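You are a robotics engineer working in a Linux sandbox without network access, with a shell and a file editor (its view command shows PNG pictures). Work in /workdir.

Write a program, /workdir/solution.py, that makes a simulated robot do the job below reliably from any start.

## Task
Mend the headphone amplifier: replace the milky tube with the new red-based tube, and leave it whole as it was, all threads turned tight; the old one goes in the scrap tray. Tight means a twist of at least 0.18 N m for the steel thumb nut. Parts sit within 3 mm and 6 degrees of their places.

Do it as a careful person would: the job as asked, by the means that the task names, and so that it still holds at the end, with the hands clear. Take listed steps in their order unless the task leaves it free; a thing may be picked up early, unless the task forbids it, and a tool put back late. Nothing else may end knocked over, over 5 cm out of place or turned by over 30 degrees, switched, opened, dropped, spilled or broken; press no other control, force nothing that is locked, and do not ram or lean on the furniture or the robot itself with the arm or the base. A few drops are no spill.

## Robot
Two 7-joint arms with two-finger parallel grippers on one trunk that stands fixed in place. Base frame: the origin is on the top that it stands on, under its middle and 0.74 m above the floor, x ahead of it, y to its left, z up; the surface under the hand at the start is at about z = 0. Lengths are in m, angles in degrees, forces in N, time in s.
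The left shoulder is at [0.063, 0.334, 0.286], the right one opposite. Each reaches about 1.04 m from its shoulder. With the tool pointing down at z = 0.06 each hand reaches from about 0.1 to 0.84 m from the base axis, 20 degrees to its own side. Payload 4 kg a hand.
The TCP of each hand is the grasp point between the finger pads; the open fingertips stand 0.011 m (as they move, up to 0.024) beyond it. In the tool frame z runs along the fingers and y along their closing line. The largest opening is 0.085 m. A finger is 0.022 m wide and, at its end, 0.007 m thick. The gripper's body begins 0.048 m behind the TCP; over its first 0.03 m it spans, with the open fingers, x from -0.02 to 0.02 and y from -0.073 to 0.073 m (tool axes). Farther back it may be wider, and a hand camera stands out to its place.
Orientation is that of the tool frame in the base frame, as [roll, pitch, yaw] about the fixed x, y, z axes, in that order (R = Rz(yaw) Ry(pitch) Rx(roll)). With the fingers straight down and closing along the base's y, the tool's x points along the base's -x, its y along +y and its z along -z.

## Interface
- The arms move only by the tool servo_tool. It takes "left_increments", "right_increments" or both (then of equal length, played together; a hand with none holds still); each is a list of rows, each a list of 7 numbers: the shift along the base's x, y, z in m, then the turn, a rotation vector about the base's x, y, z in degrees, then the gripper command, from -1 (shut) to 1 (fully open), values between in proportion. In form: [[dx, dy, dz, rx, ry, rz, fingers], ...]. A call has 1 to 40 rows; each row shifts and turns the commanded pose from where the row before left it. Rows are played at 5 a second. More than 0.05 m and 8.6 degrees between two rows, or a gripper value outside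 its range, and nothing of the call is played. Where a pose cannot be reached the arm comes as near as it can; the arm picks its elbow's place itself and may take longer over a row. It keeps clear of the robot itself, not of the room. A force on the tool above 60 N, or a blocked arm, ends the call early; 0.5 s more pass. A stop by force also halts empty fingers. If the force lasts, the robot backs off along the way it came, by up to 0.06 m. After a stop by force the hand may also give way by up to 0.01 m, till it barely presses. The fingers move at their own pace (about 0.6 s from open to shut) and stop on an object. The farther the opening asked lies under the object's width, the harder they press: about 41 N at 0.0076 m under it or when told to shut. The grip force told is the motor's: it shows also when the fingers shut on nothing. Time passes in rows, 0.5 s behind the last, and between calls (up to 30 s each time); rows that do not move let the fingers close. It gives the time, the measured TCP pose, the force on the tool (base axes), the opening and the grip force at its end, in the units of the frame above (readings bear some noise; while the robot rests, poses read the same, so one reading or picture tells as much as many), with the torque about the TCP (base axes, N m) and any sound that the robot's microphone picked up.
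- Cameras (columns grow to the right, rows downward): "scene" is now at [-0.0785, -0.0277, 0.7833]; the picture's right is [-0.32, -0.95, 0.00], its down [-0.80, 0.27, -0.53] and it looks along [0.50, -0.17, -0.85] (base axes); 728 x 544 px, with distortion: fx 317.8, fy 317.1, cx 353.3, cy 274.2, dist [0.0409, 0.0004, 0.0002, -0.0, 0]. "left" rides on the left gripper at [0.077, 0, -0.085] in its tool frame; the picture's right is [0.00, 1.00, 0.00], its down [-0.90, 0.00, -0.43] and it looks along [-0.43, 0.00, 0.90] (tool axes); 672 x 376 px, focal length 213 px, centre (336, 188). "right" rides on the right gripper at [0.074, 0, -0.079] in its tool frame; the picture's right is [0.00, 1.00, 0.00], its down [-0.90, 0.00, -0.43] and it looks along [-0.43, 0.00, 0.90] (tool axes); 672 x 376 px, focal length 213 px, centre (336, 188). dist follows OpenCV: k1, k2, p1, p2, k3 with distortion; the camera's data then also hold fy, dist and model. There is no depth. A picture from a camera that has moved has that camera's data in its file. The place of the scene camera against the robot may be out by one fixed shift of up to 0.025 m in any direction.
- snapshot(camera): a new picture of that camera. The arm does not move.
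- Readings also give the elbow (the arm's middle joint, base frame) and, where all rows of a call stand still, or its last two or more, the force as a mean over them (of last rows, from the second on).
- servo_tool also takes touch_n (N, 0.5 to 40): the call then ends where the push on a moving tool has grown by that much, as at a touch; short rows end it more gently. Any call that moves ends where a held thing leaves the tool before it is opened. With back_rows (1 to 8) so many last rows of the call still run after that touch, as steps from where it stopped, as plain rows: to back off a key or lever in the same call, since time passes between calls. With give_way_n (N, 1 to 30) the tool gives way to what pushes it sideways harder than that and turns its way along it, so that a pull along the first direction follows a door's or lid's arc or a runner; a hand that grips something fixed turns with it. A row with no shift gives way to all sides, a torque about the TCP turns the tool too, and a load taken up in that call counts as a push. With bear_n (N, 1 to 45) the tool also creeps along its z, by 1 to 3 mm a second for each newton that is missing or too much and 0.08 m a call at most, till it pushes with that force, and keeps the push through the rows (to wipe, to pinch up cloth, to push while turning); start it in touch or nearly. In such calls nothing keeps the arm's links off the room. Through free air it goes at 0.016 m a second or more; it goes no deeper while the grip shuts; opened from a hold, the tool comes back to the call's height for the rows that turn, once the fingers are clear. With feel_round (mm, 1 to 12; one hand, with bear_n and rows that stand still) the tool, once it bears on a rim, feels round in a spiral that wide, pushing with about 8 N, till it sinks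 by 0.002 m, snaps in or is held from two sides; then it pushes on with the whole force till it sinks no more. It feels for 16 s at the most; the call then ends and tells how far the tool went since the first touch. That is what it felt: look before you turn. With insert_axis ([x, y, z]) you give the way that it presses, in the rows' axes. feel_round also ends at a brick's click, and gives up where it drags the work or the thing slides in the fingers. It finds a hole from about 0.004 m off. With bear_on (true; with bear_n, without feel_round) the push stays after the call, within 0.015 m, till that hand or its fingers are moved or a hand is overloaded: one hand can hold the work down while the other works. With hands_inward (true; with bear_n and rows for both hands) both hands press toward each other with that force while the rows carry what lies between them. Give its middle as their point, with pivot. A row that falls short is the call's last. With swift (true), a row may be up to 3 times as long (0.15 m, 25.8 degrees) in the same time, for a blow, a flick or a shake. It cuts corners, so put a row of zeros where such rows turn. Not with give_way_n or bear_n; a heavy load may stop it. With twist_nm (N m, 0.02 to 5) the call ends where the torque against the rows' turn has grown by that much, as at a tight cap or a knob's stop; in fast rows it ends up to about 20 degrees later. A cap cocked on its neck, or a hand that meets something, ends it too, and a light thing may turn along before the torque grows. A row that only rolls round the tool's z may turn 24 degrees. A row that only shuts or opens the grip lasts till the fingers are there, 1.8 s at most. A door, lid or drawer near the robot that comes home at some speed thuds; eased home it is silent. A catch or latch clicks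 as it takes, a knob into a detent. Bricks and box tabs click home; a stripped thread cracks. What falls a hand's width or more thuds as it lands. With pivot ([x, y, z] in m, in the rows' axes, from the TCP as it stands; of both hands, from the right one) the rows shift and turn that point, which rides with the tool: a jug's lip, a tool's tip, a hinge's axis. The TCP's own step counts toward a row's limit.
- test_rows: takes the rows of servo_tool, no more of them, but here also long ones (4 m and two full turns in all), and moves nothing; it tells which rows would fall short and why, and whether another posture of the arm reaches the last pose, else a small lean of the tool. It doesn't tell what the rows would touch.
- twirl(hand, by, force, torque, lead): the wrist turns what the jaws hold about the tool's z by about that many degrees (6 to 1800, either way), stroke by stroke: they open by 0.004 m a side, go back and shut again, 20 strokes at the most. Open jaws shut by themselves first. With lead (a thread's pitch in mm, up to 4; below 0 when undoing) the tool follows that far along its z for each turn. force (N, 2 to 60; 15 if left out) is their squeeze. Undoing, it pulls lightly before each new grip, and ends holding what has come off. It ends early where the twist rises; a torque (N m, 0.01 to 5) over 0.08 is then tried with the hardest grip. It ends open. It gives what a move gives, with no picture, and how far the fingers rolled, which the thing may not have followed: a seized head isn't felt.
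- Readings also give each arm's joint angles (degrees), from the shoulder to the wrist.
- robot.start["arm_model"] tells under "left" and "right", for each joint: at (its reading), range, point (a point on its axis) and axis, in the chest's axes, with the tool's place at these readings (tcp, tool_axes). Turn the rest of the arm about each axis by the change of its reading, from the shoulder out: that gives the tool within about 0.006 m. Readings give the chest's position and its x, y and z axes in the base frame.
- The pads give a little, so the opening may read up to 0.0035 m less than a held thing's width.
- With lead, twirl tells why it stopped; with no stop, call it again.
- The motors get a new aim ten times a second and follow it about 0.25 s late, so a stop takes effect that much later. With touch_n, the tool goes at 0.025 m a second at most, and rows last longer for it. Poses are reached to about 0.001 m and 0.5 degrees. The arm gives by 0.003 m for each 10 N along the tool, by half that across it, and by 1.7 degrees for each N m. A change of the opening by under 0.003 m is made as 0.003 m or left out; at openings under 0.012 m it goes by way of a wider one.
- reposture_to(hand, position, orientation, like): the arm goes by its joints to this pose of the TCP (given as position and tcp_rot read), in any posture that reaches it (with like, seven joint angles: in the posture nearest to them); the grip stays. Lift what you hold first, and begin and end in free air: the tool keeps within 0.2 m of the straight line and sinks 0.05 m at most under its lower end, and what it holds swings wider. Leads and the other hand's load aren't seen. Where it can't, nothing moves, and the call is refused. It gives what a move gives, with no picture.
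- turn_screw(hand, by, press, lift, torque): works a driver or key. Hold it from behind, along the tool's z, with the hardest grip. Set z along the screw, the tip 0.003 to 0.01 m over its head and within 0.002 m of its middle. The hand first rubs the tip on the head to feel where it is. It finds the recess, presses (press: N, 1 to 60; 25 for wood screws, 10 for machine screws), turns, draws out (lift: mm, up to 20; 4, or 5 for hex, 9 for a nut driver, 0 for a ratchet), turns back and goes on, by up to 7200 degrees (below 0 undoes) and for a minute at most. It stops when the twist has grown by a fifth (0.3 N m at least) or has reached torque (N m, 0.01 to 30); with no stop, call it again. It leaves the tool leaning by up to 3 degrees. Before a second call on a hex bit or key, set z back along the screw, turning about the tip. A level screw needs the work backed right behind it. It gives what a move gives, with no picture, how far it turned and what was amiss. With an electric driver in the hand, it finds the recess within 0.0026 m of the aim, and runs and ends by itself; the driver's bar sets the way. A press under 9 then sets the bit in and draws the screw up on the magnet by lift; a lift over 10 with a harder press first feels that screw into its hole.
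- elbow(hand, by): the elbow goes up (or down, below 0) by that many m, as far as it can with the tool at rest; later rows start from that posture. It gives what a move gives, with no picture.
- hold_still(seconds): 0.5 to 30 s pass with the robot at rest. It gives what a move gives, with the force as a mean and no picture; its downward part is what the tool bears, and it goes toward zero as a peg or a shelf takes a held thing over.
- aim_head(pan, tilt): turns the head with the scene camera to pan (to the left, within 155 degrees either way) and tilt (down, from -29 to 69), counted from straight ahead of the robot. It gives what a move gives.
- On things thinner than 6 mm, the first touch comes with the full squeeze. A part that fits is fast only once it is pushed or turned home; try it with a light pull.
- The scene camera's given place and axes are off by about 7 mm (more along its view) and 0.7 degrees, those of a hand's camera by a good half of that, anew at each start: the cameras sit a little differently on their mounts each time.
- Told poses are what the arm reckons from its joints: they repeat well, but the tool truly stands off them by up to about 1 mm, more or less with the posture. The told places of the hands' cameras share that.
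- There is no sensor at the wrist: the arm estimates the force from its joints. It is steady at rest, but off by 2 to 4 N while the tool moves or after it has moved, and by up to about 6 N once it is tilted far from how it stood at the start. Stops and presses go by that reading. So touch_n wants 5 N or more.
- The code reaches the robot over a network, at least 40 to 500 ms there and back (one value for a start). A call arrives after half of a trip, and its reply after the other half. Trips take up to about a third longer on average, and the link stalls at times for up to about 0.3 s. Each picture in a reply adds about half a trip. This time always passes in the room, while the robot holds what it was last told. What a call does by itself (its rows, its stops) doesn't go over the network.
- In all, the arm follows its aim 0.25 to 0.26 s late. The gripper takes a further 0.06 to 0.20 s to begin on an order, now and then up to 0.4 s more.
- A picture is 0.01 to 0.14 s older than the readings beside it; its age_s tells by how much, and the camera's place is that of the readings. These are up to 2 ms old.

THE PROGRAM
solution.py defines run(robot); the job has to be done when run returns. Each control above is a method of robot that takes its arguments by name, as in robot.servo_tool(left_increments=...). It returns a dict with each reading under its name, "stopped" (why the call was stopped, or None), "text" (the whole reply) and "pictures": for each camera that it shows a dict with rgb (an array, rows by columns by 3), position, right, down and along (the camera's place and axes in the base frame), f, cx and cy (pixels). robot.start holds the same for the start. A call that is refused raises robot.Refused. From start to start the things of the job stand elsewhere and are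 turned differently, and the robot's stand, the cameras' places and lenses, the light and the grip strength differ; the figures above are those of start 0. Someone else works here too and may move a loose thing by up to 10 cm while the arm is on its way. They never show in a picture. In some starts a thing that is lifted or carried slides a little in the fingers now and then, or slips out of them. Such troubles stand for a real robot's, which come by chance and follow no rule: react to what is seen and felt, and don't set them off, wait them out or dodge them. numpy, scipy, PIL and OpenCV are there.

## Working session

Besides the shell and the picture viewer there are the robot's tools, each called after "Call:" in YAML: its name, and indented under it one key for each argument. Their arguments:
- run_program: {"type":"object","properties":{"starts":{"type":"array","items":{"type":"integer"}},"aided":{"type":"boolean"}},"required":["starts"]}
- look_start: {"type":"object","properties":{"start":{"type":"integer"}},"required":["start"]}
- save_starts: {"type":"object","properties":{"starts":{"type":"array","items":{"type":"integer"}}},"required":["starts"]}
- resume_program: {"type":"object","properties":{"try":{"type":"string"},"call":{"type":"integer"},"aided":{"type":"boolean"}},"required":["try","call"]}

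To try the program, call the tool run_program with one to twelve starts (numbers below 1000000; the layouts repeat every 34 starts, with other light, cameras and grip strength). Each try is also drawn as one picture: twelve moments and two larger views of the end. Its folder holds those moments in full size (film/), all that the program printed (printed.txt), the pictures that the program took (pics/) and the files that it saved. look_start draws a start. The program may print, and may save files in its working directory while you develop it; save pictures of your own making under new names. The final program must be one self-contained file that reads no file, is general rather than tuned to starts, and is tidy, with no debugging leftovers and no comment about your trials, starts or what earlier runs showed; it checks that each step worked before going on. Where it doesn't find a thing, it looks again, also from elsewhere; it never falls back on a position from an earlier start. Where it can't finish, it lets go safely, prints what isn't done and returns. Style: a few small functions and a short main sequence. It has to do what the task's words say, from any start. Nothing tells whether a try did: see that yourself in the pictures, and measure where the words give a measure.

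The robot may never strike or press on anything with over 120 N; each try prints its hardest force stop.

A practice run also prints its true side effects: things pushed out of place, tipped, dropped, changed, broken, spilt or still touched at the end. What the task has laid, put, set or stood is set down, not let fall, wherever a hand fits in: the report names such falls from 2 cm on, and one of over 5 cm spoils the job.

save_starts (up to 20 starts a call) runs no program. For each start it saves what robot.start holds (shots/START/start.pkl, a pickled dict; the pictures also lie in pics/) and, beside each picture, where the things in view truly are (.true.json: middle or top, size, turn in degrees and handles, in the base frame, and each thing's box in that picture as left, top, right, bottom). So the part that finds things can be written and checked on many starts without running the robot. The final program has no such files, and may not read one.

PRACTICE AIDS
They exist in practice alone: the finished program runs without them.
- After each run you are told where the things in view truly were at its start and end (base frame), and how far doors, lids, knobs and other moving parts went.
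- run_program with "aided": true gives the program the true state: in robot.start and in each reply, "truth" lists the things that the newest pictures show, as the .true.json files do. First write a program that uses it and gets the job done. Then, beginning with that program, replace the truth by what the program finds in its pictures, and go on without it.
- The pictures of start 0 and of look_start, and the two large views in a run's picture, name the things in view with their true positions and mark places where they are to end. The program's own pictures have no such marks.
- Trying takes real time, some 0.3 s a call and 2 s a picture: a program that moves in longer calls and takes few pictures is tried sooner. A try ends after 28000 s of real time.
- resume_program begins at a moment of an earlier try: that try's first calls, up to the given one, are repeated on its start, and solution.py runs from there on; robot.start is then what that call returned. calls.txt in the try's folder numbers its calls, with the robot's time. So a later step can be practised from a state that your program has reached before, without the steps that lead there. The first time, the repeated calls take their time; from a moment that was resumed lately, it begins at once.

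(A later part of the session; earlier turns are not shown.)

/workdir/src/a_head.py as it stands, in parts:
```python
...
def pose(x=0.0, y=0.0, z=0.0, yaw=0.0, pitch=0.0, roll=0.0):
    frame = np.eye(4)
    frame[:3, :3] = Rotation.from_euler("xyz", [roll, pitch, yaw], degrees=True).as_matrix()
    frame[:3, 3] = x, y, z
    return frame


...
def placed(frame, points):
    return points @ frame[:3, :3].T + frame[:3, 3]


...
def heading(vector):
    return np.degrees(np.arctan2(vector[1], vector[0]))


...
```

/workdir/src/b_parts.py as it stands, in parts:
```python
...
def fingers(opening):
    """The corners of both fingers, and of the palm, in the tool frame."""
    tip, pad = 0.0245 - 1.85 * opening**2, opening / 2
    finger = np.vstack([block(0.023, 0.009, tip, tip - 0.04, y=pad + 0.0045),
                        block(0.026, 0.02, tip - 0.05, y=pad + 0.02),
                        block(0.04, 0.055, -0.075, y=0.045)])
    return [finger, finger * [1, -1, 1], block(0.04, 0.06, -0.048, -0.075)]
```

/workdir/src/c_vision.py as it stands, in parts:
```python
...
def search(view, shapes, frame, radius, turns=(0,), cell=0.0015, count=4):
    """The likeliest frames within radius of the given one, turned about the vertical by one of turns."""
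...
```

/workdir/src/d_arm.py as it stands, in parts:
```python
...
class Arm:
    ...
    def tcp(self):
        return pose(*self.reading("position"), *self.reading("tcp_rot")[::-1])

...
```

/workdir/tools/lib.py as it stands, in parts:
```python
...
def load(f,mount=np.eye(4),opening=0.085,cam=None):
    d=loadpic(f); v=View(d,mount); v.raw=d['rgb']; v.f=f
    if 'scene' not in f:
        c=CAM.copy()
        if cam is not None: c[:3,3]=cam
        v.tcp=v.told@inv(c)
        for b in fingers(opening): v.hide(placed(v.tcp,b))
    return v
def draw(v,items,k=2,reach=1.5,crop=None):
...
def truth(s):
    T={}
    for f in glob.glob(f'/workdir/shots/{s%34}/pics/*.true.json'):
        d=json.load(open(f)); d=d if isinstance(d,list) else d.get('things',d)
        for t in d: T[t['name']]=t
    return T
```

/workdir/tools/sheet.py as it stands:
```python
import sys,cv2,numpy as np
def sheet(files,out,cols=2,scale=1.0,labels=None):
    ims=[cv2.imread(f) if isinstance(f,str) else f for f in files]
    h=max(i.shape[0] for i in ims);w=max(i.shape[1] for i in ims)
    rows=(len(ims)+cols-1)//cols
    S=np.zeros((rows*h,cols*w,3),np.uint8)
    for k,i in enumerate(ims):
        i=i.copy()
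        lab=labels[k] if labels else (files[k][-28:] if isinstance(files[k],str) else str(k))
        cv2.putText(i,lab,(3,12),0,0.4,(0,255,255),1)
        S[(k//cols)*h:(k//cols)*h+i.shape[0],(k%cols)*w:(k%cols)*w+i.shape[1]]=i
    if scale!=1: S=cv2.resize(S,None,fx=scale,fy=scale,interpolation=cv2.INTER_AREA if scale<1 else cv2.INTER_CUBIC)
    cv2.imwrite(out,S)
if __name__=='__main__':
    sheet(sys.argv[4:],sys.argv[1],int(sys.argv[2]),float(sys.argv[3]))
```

View /workdir/view/s1.png

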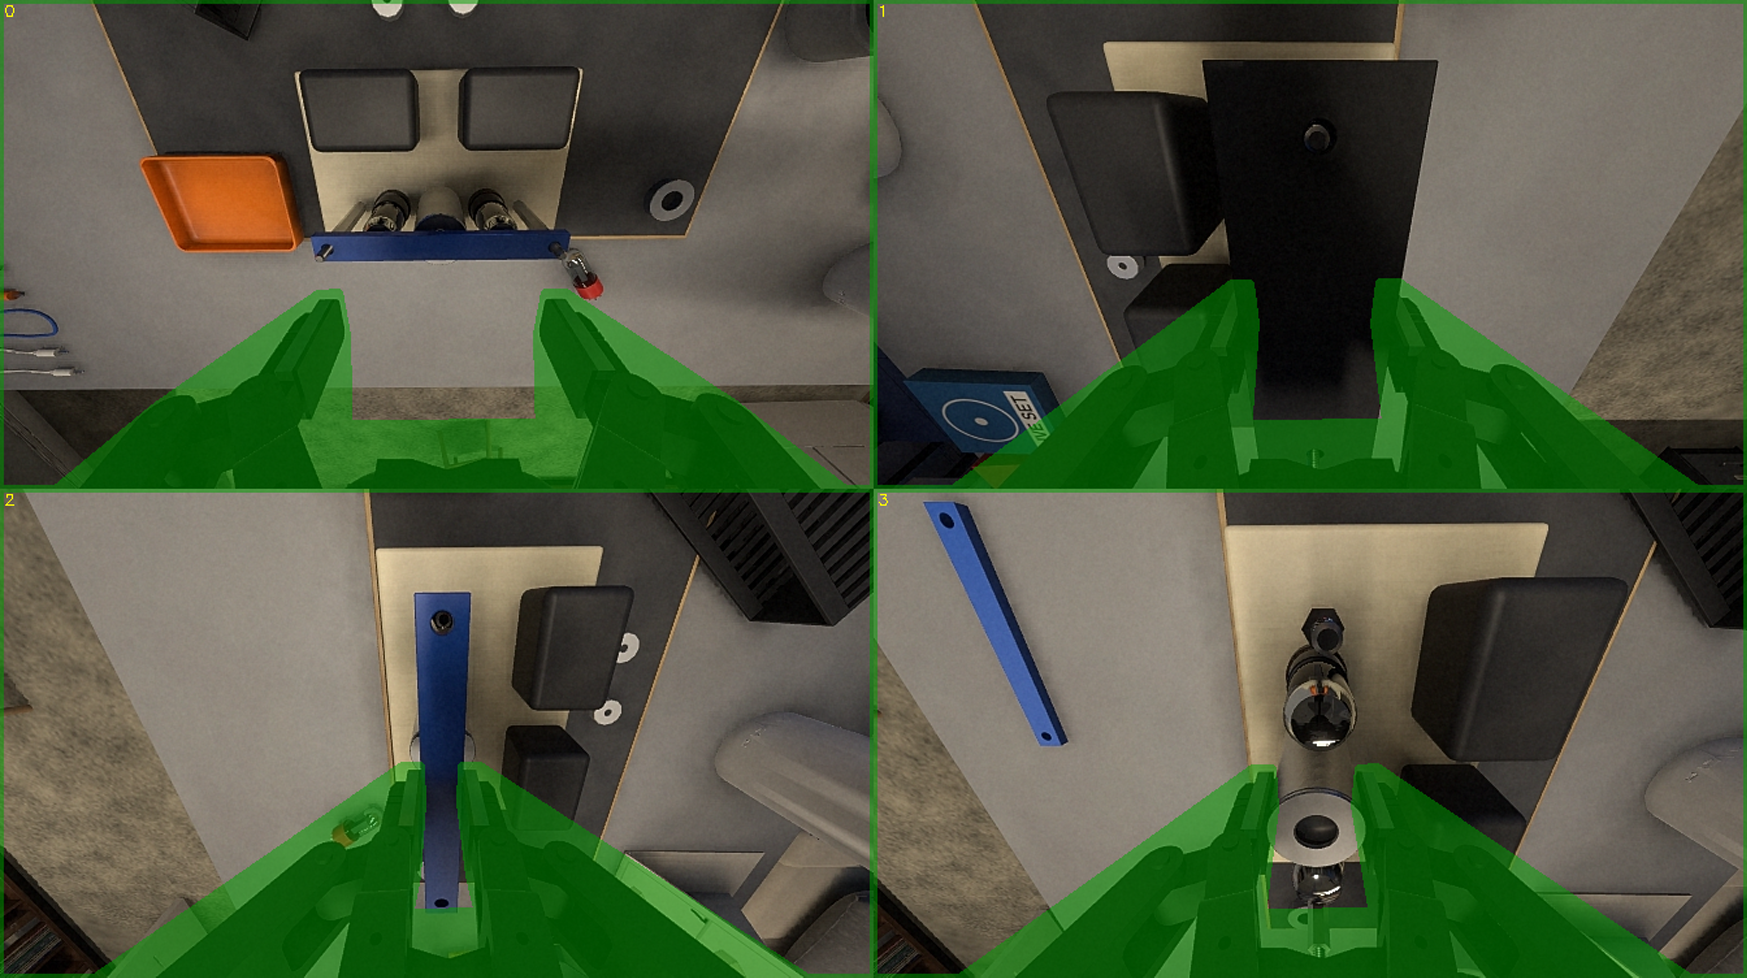

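```bash
cd /workdir; grep -v "name" runs/020_start0/printed.txt | sed -e 's/\[-\?1[78][0-9.]*, [-0-9.]*, /[/' -e 's/ e \[[^]]*\]//' | cut -c1-150 | tail -95 | awk '{printf "%s\n",$0}' | cut -c1-140
```

```text
   start 484.8 [ 71.8   1.  177.4] ez -2.6 F [-0.2  0.9 -0.4] Tz -0.08 w 0.0256 32.6 q7 23.9 [0.314, -0.078, 0.16] 170.0 0 [0.153, 0.168] []
   stroke 0 488.0 [ 71.9  -0.1 177.1] ez -2.4 F [-4.2  3.9 -1.1] Tz 0.03 w 0.0256 31.7 q7 136.8 [0.315, -0.078, 0.16] -11.0 0 [0.152, 0.167]
   open 489.4 [ 71.3   0.6 177.2] ez -2.3 F [-0.1  0.8 -0.3] Tz -0.03 w 0.0404 0.0 q7 137.0 [0.315, -0.078, 0.16] -11.0 0 [0.152, 0.167] []
   shut 493.9 [ 71.3   0.1 177.5] ez -2.0 F [-0.4  2.6  0.3] Tz 0.04 w 0.0256 31.9 q7 30.0 [0.315, -0.078, 0.16] -11.0 0 [0.152, 0.167] []
   stroke 1 497.1 [ 72.1  -0.4 176.9] ez -2.1 F [-2.   5.3 -0.3] Tz -0.07 w 0.0256 31.7 q7 136.9 [0.315, -0.078, 0.159] 167.0 0 [0.152, 0.16
   open 499.4 [ 72.   -0.4 177. ] ez -2.0 F [-0.2  1.8  0.1] Tz -0.06 w 0.0404 0.0 q7 137.2 [0.315, -0.078, 0.159] 167.0 0 [0.152, 0.167] []
   shut 503.9 [ 71.6  -0.1 176.5] ez -2.5 F [-0.1  3.9  0.6] Tz -0.05 w 0.0256 31.7 q7 30.0 [0.315, -0.078, 0.159] 167.0 0 [0.152, 0.167] []
   stroke 2 507.1 [ 71.4  -0.6 176.1] ez -2.4 F [-4.8  2.8  0.7] Tz 0.09 w 0.0256 31.3 q7 137.3 [0.315, -0.078, 0.159] -15.0 0 [0.151, 0.166
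   open 508.5 [ 71.1   0.4 176.1] ez -2.4 F [-0.6  0.1  0.4] Tz -0.01 w 0.0404 0.1 q7 136.9 [0.315, -0.078, 0.159] -15.0 0 [0.151, 0.166] []
   shut 513.1 [ 71.2  -0.5 176.1] ez -2.4 F [2.5 2.8 0.2] Tz 0.04 w 0.0252 31.8 q7 30.2 [0.315, -0.078, 0.159] -16.0 0 [0.151, 0.166] []
   stroke 3 516.4 [ 71.5  -0.8 175.9] ez -2.1 F [-0.5  4.7 -0.8] Tz 0.45 w 0.0256 31.7 q7 136.2 [0.316, -0.078, 0.158] 166.0 0 [0.151, 0.166
   open 517.9 [ 71.    0.3 175.8] ez -2.2 F [-1.5  1.3  0.9] Tz -0.01 w 0.0404 0.2 q7 136.9 [0.316, -0.078, 0.158] 165.0 0 [0.151, 0.166] []
   shut 522.2 [ 71.6  -0.4 175.6] ez -2.4 F [2.8 2.7 0.2] Tz -0.05 w 0.0256 31.6 q7 30.3 [0.315, -0.078, 0.158] 165.0 0 [0.151, 0.166] []
   part 4 0 523.4 [ 71.9  -0.8 175. ] ez -3.0 F [0.7 2.1 0.8] Tz 0.21 w 0.026 33.0 q7 39.0 [0.315, -0.078, 0.158] 161.0 0 [0.151, 0.166] []
   part 4 1 524.7 [ 71.6  -0.4 175. ] ez -3.0 F [1.  4.1 1. ] Tz 0.04 w 0.026 33.3 q7 47.6 [0.315, -0.078, 0.158] 149.0 0 [0.151, 0.166] []
   part 4 2 525.9 [ 71.2   0.8 175.2] ez -2.8 F [1.2 0.7 1.3] Tz 0.11 w 0.0252 30.9 q7 56.3 [0.315, -0.078, 0.158] 145.0 0 [0.151, 0.166] []
   part 4 3 527.1 [ 71.5   0.9 175.1] ez -2.9 F [-0.1  2.3  0.4] Tz 0.13 w 0.026 33.2 q7 64.7 [0.315, -0.078, 0.158] 145.0 0 [0.151, 0.166] 
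   part 4 4 528.4 [ 71.8   0.8 175.3] ez -2.7 F [-1.4  1.8 -0.8] Tz 0.15 w 0.0252 31.1 q7 74.0 [0.315, -0.078, 0.158] 144.0 0 [0.151, 0.166]
   part 4 5 529.6 [ 72.    0.6 175.2] ez -2.8 F [-1.9  0.9  1.6] Tz 0.19 w 0.026 33.8 q7 82.3 [0.315, -0.078, 0.158] 144.0 0 [0.151, 0.166] 
   part 4 6 531.0 [ 72.1   0.4 175.3] ez -2.7 F [-1.5  1.4  0.7] Tz 0.02 w 0.0252 31.4 q7 91.4 [0.315, -0.078, 0.158] 144.0 0 [0.151, 0.166]
   part 4 7 532.2 [ 72.1   0.1 175.3] ez -2.7 F [-1.6  3.8  0.7] Tz 0.19 w 0.026 33.4 q7 99.6 [0.315, -0.078, 0.158] 144.0 0 [0.151, 0.166] 
   part 4 8 533.6 [ 72.3  -0.1 175.2] ez -2.8 F [-0.2  5.1  1. ] Tz 0.15 w 0.0252 31.3 q7 108.0 [0.315, -0.078, 0.158] 144.0 0 [0.151, 0.166
   part 4 9 534.8 [ 72.1  -0.3 175.3] ez -2.7 F [0.1 5.1 0.1] Tz 0.21 w 0.026 33.1 q7 116.3 [0.315, -0.078, 0.158] 144.0 0 [0.151, 0.166] []
   part 4 10 536.0 [ 71.6  -0.4 175.3] ez -2.7 F [-0.2  2.8  1. ] Tz 0.14 w 0.0252 31.0 q7 125.9 [0.315, -0.078, 0.158] 144.0 0 [0.151, 0.16
   part 4 11 537.1 [ 71.6  -0.5 175.2] ez -2.8 F [ 0.3  4.1 -1.1] Tz 0.3 w 0.026 33.4 q7 136.6 [0.315, -0.078, 0.158] 144.0 0 [0.151, 0.166]
   open 538.5 [ 71.5   0.5 175.6] ez -2.4 F [-0.7  2.3  1. ] Tz 0.06 w 0.0404 0.0 q7 137.1 [0.315, -0.078, 0.158] 144.0 0 [0.151, 0.166] []
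   shut 543.5 [ 71.5  -0.6 175.8] ez -2.2 F [0.7 2.3 0.5] Tz -0.16 w 0.026 32.6 q7 30.6 [0.315, -0.078, 0.158] 144.0 0 [0.151, 0.166] []
   part 5 0 544.8 [ 71.5  -0.1 174.8] ez -3.2 F [ 3.   2.5 -0.5] Tz -0.04 w 0.0252 30.1 q7 39.0 [0.315, -0.078, 0.158] 143.0 0 [0.151, 0.166
   part 5 1 546.0 [ 71.7  -0.  174.9] ez -3.1 F [ 0.8  3.1 -0.4] Tz 0.07 w 0.0252 30.2 q7 47.6 [0.315, -0.078, 0.158] 132.0 0 [0.151, 0.166]
   part 5 2 547.2 [ 71.3   0.5 174.8] ez -3.2 F [0.5 1.9 0. ] Tz 0.12 w 0.026 32.2 q7 56.3 [0.315, -0.078, 0.158] 128.0 0 [0.151, 0.166] []
   part 5 3 549.2 [ 71.5   0.9 175.1] ez -2.9 F [-0.4 -2.2  0.7] Tz -0.08 w 0.0256 30.8 q7 65.4 [0.315, -0.078, 0.158] 125.0 0 [0.151, 0.166
   part 5 4 550.5 [ 71.8  -1.4 175. ] ez -3.0 F [0.7 2.2 0. ] Tz 0.14 w 0.0256 32.0 q7 74.1 [0.315, -0.078, 0.158] 125.0 0 [0.151, 0.166] []
   part 5 5 551.7 [ 72.4   1.  174.9] ez -3.1 F [-2.8  0.9  0.1] Tz -0.03 w 0.0256 30.6 q7 83.6 [0.315, -0.078, 0.158] 125.0 0 [0.151, 0.166
   part 5 6 553.0 [ 70.9  -1.3 175.3] ez -2.7 F [2.  2.  0.1] Tz 0.1 w 0.0256 31.4 q7 91.5 [0.315, -0.078, 0.158] 125.0 0 [0.151, 0.166] []
   part 5 7 554.2 [ 72.7   0.1 175.2] ez -2.8 F [-2.4  4.2  0.1] Tz 0.05 w 0.0256 31.2 q7 100.1 [0.315, -0.078, 0.158] 125.0 0 [0.151, 0.166
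   part 5 8 555.4 [ 71.1  -0.8 175.3] ez -2.7 F [ 1.   0.3 -0.6] Tz 0.14 w 0.0256 32.2 q7 108.0 [0.315, -0.078, 0.158] 125.0 0 [0.151, 0.166
   part 5 9 556.6 [ 73.2  -0.1 175.3] ez -2.7 F [-2.7  3.3 -1. ] Tz -0.1 w 0.0256 30.5 q7 117.4 [0.315, -0.078, 0.158] 125.0 0 [0.151, 0.166
   part 5 10 557.8 [ 71.3  -0.5 175.5] ez -2.5 F [-0.5 -0.2 -0.6] Tz 0.25 w 0.0256 32.2 q7 126.2 [0.315, -0.078, 0.158] 125.0 0 [0.151, 0.16
   part 5 11 559.0 [ 72.8  -1.  175.3] ez -2.7 F [-0.5  2.9  0.4] Tz -0.05 w 0.0256 30.6 q7 137.3 [0.315, -0.078, 0.158] 125.0 0 [0.151, 0.1
   open 561.2 [ 72.    0.3 175. ] ez -3.0 F [-0.5  1.1  0.1] Tz 0.09 w 0.04 0.0 q7 137.0 [0.315, -0.078, 0.158] 125.0 0 [0.151, 0.166] []
   shut 565.7 [ 71.4  -0.3 175.7] ez -2.3 F [1.9 2.3 0.1] Tz -0.08 w 0.0256 32.1 q7 30.7 [0.315, -0.078, 0.158] 125.0 0 [0.151, 0.166] []
   part 6 0 566.9 [ 72.   -0.6 174.9] ez -3.1 F [2.  3.6 1.6] Tz 0.23 w 0.0256 33.3 q7 38.5 [0.315, -0.078, 0.158] 125.0 0 [0.151, 0.166] []
   part 6 1 568.1 [ 71.3   0.4 174.8] ez -3.2 F [ 2.9  1.2 -0.3] Tz 0.04 w 0.026 33.0 q7 47.8 [0.315, -0.078, 0.158] 119.0 0 [0.151, 0.166] 
   part 6 2 570.0 [ 71.6   0.6 174.8] ez -3.2 F [ 0.6  1.5 -0.7] Tz 0.16 w 0.0252 31.1 q7 55.9 [0.315, -0.078, 0.158] 119.0 0 [0.151, 0.166]
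   part 6 3 571.3 [ 71.8   0.1 174.9] ez -3.1 F [-0.1  4.1  0.3] Tz 0.17 w 0.0256 33.2 q7 65.5 [0.315, -0.078, 0.158] 111.0 0 [0.151, 0.166]
   part 6 4 572.5 [ 71.7   0.8 175. ] ez -3.0 F [-2.7  1.5  0.3] Tz 0.07 w 0.0256 32.1 q7 74.1 [0.315, -0.078, 0.158] 111.0 0 [0.151, 0.166]
   part 6 5 573.7 [ 72.1   0.9 175.1] ez -2.9 F [-5.1  4.2 -0.5] Tz 0.28 w 0.0256 33.0 q7 82.5 [0.315, -0.078, 0.158] 111.0 0 [0.151, 0.166]
   part 6 6 574.9 [ 71.6  -0.6 175.1] ez -2.9 F [0.  3.8 0.3] Tz 0.05 w 0.0252 31.8 q7 91.7 [0.315, -0.078, 0.158] 111.0 0 [0.151, 0.166] []
   part 6 7 576.2 [ 72.6   0.4 175.2] ez -2.8 F [-3.2  4.9  0.3] Tz 0.22 w 0.0256 33.0 q7 99.6 [0.315, -0.078, 0.158] 111.0 0 [0.151, 0.166]
   part 6 8 577.4 [ 71.6  -0.3 175.3] ez -2.7 F [ 0.4  3.4 -0.4] Tz 0.07 w 0.0256 31.8 q7 108.2 [0.315, -0.078, 0.158] 111.0 0 [0.151, 0.166
   part 6 9 578.6 [ 72.6  -0.2 175.4] ez -2.6 F [-2.4  5.2 -0.1] Tz 0.3 w 0.0256 33.4 q7 116.4 [0.315, -0.078, 0.158] 111.0 0 [0.151, 0.166]
   part 6 10 579.9 [ 71.4  -0.4 175.4] ez -2.6 F [0.5 3.7 0.4] Tz 0.07 w 0.0256 31.7 q7 126.8 [0.315, -0.078, 0.158] 111.0 0 [0.151, 0.166] 
   part 6 11 581.0 [ 71.7  -0.6 175.5] ez -2.5 F [1.6 2.9 1.4] Tz 0.2 w 0.0256 32.9 q7 136.4 [0.315, -0.078, 0.158] 111.0 0 [0.151, 0.166] [
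   open 583.4 [ 71.5   0.2 175.2] ez -2.8 F [-0.7  1.2 -0.8] Tz 0.06 w 0.0404 0.1 q7 137.0 [0.315, -0.078, 0.158] 111.0 0 [0.151, 0.166] []
   shut 587.9 [ 71.9  -0.5 175.3] ez -2.7 F [ 0.8  3.  -0.1] Tz -0.02 w 0.026 32.8 q7 31.0 [0.315, -0.078, 0.158] 111.0 0 [0.151, 0.166] []
   hard 0 590.5 [ 71.6  -0.4 174.9] ez -3.1 F [-0.3  3.  -0.8] Tz 0.18 w 0.026 40.5 q7 34.4 [0.315, -0.078, 0.158] 111.0 0 [0.151, 0.166] []
   hard 1 591.7 [ 71.3  -0.2 174.8] ez -3.2 F [2.9 2.  0.6] Tz 0.07 w 0.0256 40.3 q7 38.9 [0.315, -0.078, 0.158] 111.0 0 [0.151, 0.166] []
   hard 2 592.9 [ 71.7  -0.4 174.7] ez -3.3 F [2.1 4.3 0.8] Tz 0.01 w 0.0252 38.9 q7 43.1 [0.315, -0.078, 0.158] 111.0 0 [0.151, 0.166] []
   hard 3 594.3 [ 71.2   0.1 174.7] ez -3.3 F [ 2.9  0.9 -0.6] Tz 0.24 w 0.0252 38.0 q7 47.0 [0.315, -0.078, 0.158] 111.0 0 [0.151, 0.166] [
   hard 4 595.5 [ 71.7  -0.3 174.7] ez -3.3 F [2.4 2.  0.1] Tz 0.43 w 0.0256 39.0 q7 50.6 [0.315, -0.078, 0.158] 111.0 0 [0.151, 0.166] []
   hard 5 596.7 [ 71.2   0.4 174.7] ez -3.3 F [ 3.   0.6 -1.1] Tz 0.33 w 0.0256 40.1 q7 55.8 [0.315, -0.078, 0.158] 110.0 0 [0.151, 0.166] [
   hard 6 598.0 [ 71.5   0.1 174.7] ez -3.3 F [-0.2  3.  -1. ] Tz 0.27 w 0.026 40.1 q7 59.9 [0.315, -0.078, 0.158] 110.0 0 [0.151, 0.166] []
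   hard 7 600.0 [ 71.2   0.6 174.6] ez -3.4 F [ 0.6  1.6 -0.6] Tz 0.18 w 0.0256 40.0 q7 64.4 [0.315, -0.078, 0.158] 110.0 0 [0.151, 0.166] [
   hard 8 601.9 [ 71.6  -0.1 175.1] ez -2.9 F [-0.5  4.   0.4] Tz -0.03 w 0.0256 39.1 q7 69.1 [0.315, -0.078, 0.158] 111.0 0 [0.151, 0.166] 
   hard 9 603.1 [ 71.2   0.8 174.9] ez -3.1 F [0.1 2.5 0.1] Tz 0.19 w 0.0248 38.1 q7 72.7 [0.315, -0.078, 0.158] 111.0 0 [0.151, 0.166] []
   hard 10 604.4 [ 71.3   0.5 174.9] ez -3.1 F [-0.1  1.5 -0.8] Tz 0.42 w 0.0256 38.7 q7 77.4 [0.315, -0.078, 0.158] 110.0 0 [0.151, 0.166] 
   hard 11 605.6 [ 71.5   0.4 174.8] ez -3.2 F [-0.6  1.1  0. ] Tz 0.22 w 0.0256 40.0 q7 81.9 [0.315, -0.078, 0.158] 110.0 0 [0.151, 0.166] 
   open 607.9 [ 71.6   0.4 175.7] ez -2.3 F [-0.8  1.3 -0.3] Tz 0.0 w 0.0404 0.0 q7 82.3 [0.315, -0.078, 0.158] 110.0 0 [0.151, 0.166] []
```

```bash
cd /workdir; sed -i 's/block(0.04, 0.06, -0.048, -0.075)\]/block(0.04, 0.06, -0.06, -0.075)]/' src/b_parts.py; cat > /tmp/t4.py <<'EOF'
import sys; sys.path.insert(0,'tools')
from lib import *
TUBE=TUBE[::-1]
def lying(x,y,z,yaw): return pose(x,y,z,yaw,90)@pose(z=-0.0355)
def desc(fr): return np.r_[placed(fr,np.array([0,0,0.0355]))*1000,heading(fr[:3,2]),np.degrees(np.arcsin(fr[2,2]))].round(1)
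ims=[]
for s in (0,1,2,3,5,8,9,11,14,15,18,30):
    T=truth(s).get('red-based tube'); C=np.load(f'/tmp/cal{s}.npy')
    print(s,T and (T['centre'],T['tilt']))
    fs=sorted(glob.glob(f'runs/021_start{s}/pics/*.png'))[3:]
    main=fs[3][-9:]
    for k,f in enumerate(fs):
        v=load(f,C[1] if f.endswith(main) else np.eye(4))
        if 3<k<7: continue
        t=time.time()
        if k<4: c=search(v,TUBE,lying(0.25,0,0.019,0),0.65,np.arange(0,360,10),0.003)
        else: c=search(v,TUBE,lying(*v.tcp[:2,3],0.019,0),0.12,np.arange(0,360,10),0.0015)
        R=[fit([v],TUBE,g,(0.004 if k>3 else 0,0.01,0.01,10,5 if k>3 else 0,0),reaches=(4,3,2,1.5,1.5)) for g in c]; b=max(R,key=lambda r:r[2])
        print('  ',f[-13:-4],desc(b[0]),np.round([r[2] for r in R],2),round(time.time()-t,1))
        if k in(0,len(fs)-1): ims.append(draw(v,[(TUBE,b[0])],3,crop=(placed(b[0],np.array([0,0,0.035])),50)))
sheet(ims,'view/s1.png',6,1)
EOF
python3 /tmp/t4.py
```

```text
0 ([0.315, 0.068, 0.014], 92)
   006_scene [ 293.4 -524.8   19.   -48.6    0. ] [0.47 0.37 0.49 0.48] 0.5
   /007_left [-55.8 222.5  19.  -33.3   0. ] [0.32 0.28 0.19 0.21] 0.5
   008_right [ 334.2 -570.    19.   133.2    0. ] [0.35 0.32 0.32 0.38] 0.4
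   012_right [ 315.    68.4   19.  -100.4    0. ] [0.42 0.19 0.32 0.3 ] 0.4
   026_right [315.4  63.6  19.3 -99.5   0.4] [0.4  0.28 0.31 0.32] 0.1
   029_right [ 313.6   66.    19.1 -100.9    0.2] [0.42 0.4  0.26 0.21] 0.1
   033_right [ 311.2   66.6   19.5 -109.9    1.1] [0.36 0.23 0.31 0.39] 0.1
   036_right [314.7  66.4  15.6 -98.6  -2.3] [0.36 0.22 0.19 0.16] 0.1
   040_right [ 286.8  -67.7   20.6 -135.1    1.2] [0.43 0.43 0.42 0.44] 0.1
   044_right [ 310.8   67.2   19.3 -102.    -0.7] [0.37 0.18 0.2  0.41] 0.1
1 ([0.197, -0.302, 0.024], 92)
   006_scene [ 199.3 -295.7   19.   129.6    0. ] [0.6  0.36 0.17 0.35] 0.4
   /007_left [515.6 367.7  19.  -84.2   0. ] [0.38 0.12 0.16 0.17] 0.4
   008_right [ 189.8 -294.3   19.   129.7    0. ] [0.3  0.23 0.24 0.25] 0.4
   /012_left [516.9 140.6  19.   89.2   0. ] [0.36 0.3  0.25 0.27] 0.4
   /026_left [ 143.  -197.9   18.4    5.9   -1.1] [0.27 0.28 0.23 0.29] 0.2
   /030_left [ 193.4 -302.3   19.   129.9    0.1] [0.41 0.41 0.23 0.31] 0.1
   /034_left [ 192.7 -294.7   19.7  128.3    0.4] [0.32 0.25 0.2  0.11] 0.1
   /038_left [ 189.2 -298.3   19.   131.4   -0.2] [0.4  0.33 0.34 0.16] 0.1
2 ([0.139, -0.001, 0.014], 92)
   006_scene [148.9  18.5  19.   30.3   0. ] [0.38 0.25 0.24 0.24] 0.4
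   /007_left [ 574.   540.2   19.  -101.8    0. ] [0.27 0.3  0.31 0.24] 0.4
   008_right [152.8   8.7  19.   47.    0. ] [0.24 0.27 0.21 0.16] 0.4
   012_right [125.6  -9.   19.   41.3   0. ] [0.41 0.23 0.2  0.26] 0.4
   026_right [140.9  -1.7  17.7  36.6  -1.2] [0.39 0.26 0.23 0.19] 0.1
   029_right [141.7  -0.4  19.1  35.3   0.3] [0.4  0.45 0.22 0.23] 0.1
   033_right [136.9   4.2  18.9  51.   -0.2] [0.36 0.28 0.29 0.2 ] 0.1
   036_right [139.8  -0.9  15.4  40.6  -3.4] [0.51 0.27 0.18 0.17] 0.2
   040_right [136.5   0.7  14.9  50.6  -2.6] [0.4  0.4  0.16 0.29] 0.1
   044_right [136.9   4.4  18.7  51.7  -0.2] [0.37 0.26 0.18 0.12] 0.1
3 ([0.087, -0.117, 0.014], 92)
   006_scene [  68.7 -123.4   19.    62.3    0. ] [0.58 0.34 0.44 0.26] 0.3
   /007_left [518.1 367.1  19.  -83.9   0. ] [0.18 0.29 0.42 0.16] 0.4
   008_right [ 494.1 -614.9   19.   -97.8    0. ] [0.37 0.19 0.41 0.42] 0.4
   /012_left [  90.7 -117.3   19.    62.3    0. ] [0.49 0.23 0.38 0.27] 0.4
   /026_left [  91.3 -114.9   19.    60.2    0.2] [0.36 0.31 0.32 0.28] 0.1
   /029_left [  86.5 -114.9   17.7   62.8   -0.4] [0.44 0.21 0.19 0.43] 0.1
   /033_left [  91.  -116.4   18.7   59.5   -0.2] [0.55 0.27 0.18 0.24] 0.1
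5 None
   006_scene [ 546.1  278.3   19.  -174.1    0. ] [0.14 0.3  0.32 0.28] 0.4
   /007_left [514.6 366.4  19.  -83.6   0. ] [0.35 0.25 0.14 0.17] 0.4
   008_right [ 119.1 -515.1   19.   -20.9    0. ] [0.55 0.31 0.17 0.31] 0.4
   /012_left [519.7 137.9  19.   88.6   0. ] [0.28 0.2  0.36 0.24] 0.4
   028_right [ 119.5 -512.7   19.1  -17.    -0. ] [0.57 0.33 0.26 0.25] 0.1
   032_right [ 120.2 -506.5   18.3  -21.6   -0.2] [0.4  0.22 0.26 0.25] 0.1
   036_right [ 127.3 -510.8   19.   -15.    -0.1] [0.53 0.49 0.46 0.17] 0.1
8 ([0.3, 0.051, 0.018], 102)
   006_scene [ 332.4 -589.9   19.   131.     0. ] [0.33 0.33 0.39 0.39] 0.4
   /007_left [-57.2 388.8  19.  140.    0. ] [0.2  0.13 0.23 0.32] 0.4
   008_right [ 388.1 -633.9   19.   -41.2    0. ] [0.39 0.38 0.33 0.26] 0.4
   011_right [303.9  51.9  19.   27.    0. ] [0.48 0.28 0.21 0.13] 0.4
   026_right [301.6  53.   18.3  36.5  -0.8] [0.38 0.43 0.2  0.16] 0.1
   029_right [303.7  51.2  18.3  30.1  -0.6] [0.41 0.39 0.24 0.26] 0.1
   033_right [302.   54.1  19.8  40.8   1.1] [0.44 0.31 0.36 0.29] 0.1
   036_right [302.8  46.3  18.5  20.6  -0.2] [0.31 0.3  0.25 0.23] 0.1
   040_right [299.5  52.5  13.9  33.1  -3.7] [0.48 0.29 0.23 0.43] 0.1
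   044_right [305.7  51.2  18.3  33.7  -0.5] [0.39 0.22 0.36 0.26] 0.1
9 ([0.122, -0.243, 0.021], 108)
   006_scene [ 110.7 -232.2   19.  -153.9    0. ] [0.42 0.22 0.18 0.26] 0.4
   /007_left [ 537.6  371.1   19.  -177.8    0. ] [0.16 0.27 0.28 0.3 ] 0.4
   008_right [ 153.9 -218.5   19.    11.     0. ] [0.32 0.22 0.11 0.33] 0.4
   /012_left [519.2 141.8  19.   89.2   0. ] [0.37 0.39 0.24 0.38] 0.4
   034_right [ 109.1 -247.4   19.2 -157.9    0.5] [0.34 0.37 0.43 0.27] 0.1
11 ([0.216, -0.37, 0.024], 92)
   006_scene [531.7 151.   19.   89.5   0. ] [0.39 0.23 0.41 0.31] 0.4
   /007_left [517.8 366.   19.  -84.    0. ] [0.37 0.11 0.23 0.33] 0.4
   008_right [ 510.5 -594.5   19.    88.2    0. ] [0.39 0.48 0.49 0.26] 0.4
   /012_left [510.  138.1  19.   86.8   0. ] [0.3  0.42 0.3  0.26] 0.4
   030_right [ 218.4 -369.5   19.4 -146.9    1. ] [0.48 0.49 0.3  0.24] 0.1
   034_right [ 215.9 -374.7   19.8 -148.3    0.2] [0.48 0.33 0.24 0.14] 0.1
   038_right [ 212.4 -366.6   19.2 -146.1    0.1] [0.43 0.22 0.43 0.18] 0.1
14 ([0.072, -0.226, 0.014], 92)
   006_scene [  73.9 -215.2   19.   164.9    0. ] [0.61 0.23 0.2  0.31] 0.4
   /007_left [ 338.2  545.8   19.  -104.6    0. ] [0.24 0.4  0.31 0.45] 0.4
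   008_right [ 367.  -383.9   19.    90.7    0. ] [0.22 0.13 0.3  0.24] 0.4
   /012_left [  64.2 -222.1   19.   165.4    0. ] [0.38 0.16 0.34 0.29] 0.4
   032_right [  73.5 -222.1   17.1  165.3   -1.1] [0.51 0.19 0.5  0.25] 0.2
15 ([0.205, 0.041, 0.024], 92)
   006_scene [ 217.6   34.2   19.  -130.9    0. ] [0.37 0.24 0.31 0.33] 0.4
   /007_left [581.3 534.8  19.  -92.2   0. ] [0.36 0.27 0.2  0.18] 0.4
   008_right [ 230.8 -294.3   19.    58.2    0. ] [0.19 0.27 0.24 0.29] 0.4
   012_right [216.5  22.4  19.  -84.    0. ] [0.21 0.3  0.18 0.2 ] 0.4
   026_right [ 201.4   36.1   18.3 -137.5   -0.4] [0.43 0.14 0.35 0.27] 0.1
   029_right [ 202.9   40.8   19.1 -138.3    0.2] [0.44 0.33 0.3  0.2 ] 0.1
   033_right [ 209.3   37.8   17.9 -130.9   -1. ] [0.4  0.3  0.16 0.23] 0.1
   036_right [ 199.2   36.    21.6 -142.     1.4] [0.41 0.16 0.27 0.15] 0.1
   040_right [ 197.6   37.6   16.8 -138.6   -1.5] [0.39 0.32 0.16 0.22] 0.1
   044_right [ 206.1   39.7   19.4 -140.4   -0.2] [0.6  0.3  0.21 0.34] 0.1
18 ([0.129, -0.488, 0.014], 92)
   006_scene [549.9 203.3  19.  -97.5   0. ] [0.34 0.21 0.3  0.38] 0.4
   /007_left [515.5 362.1  19.  -84.5   0. ] [0.28 0.41 0.15 0.22] 0.4
   008_right [ 135.5  120.1   19.  -165.     0. ] [0.42 0.24 0.16 0.42] 0.4
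   /012_left [ 161.9 -185.7   19.    89.4    0. ] [0.33 0.33 0.24 0.24] 0.4
   028_right [ 125.2 -485.8   18.4  162.8   -0.5] [0.45 0.24 0.27 0.26] 0.1
   032_right [ 129.7 -488.8   16.   161.9   -2.6] [0.55 0.5  0.2  0.25] 0.1
   036_right [ 124.7 -480.2   18.3  147.5   -0.7] [0.38 0.19 0.2  0.13] 0.1
30 ([0.084, -0.238, 0.014], 92)
   006_scene [ 108.9 -232.3   19.   -56.3    0. ] [0.4  0.32 0.22 0.37] 0.4
   /007_left [515.4 362.6  19.  -84.4   0. ] [0.3  0.26 0.24 0.41] 0.4
   008_right [ 527.1 -625.9   19.   -86.4    0. ] [0.46 0.43 0.25 0.31] 0.4
   /012_left [  87.3 -238.1   19.   -51.6    0. ] [0.56 0.2  0.38 0.26] 0.4
```

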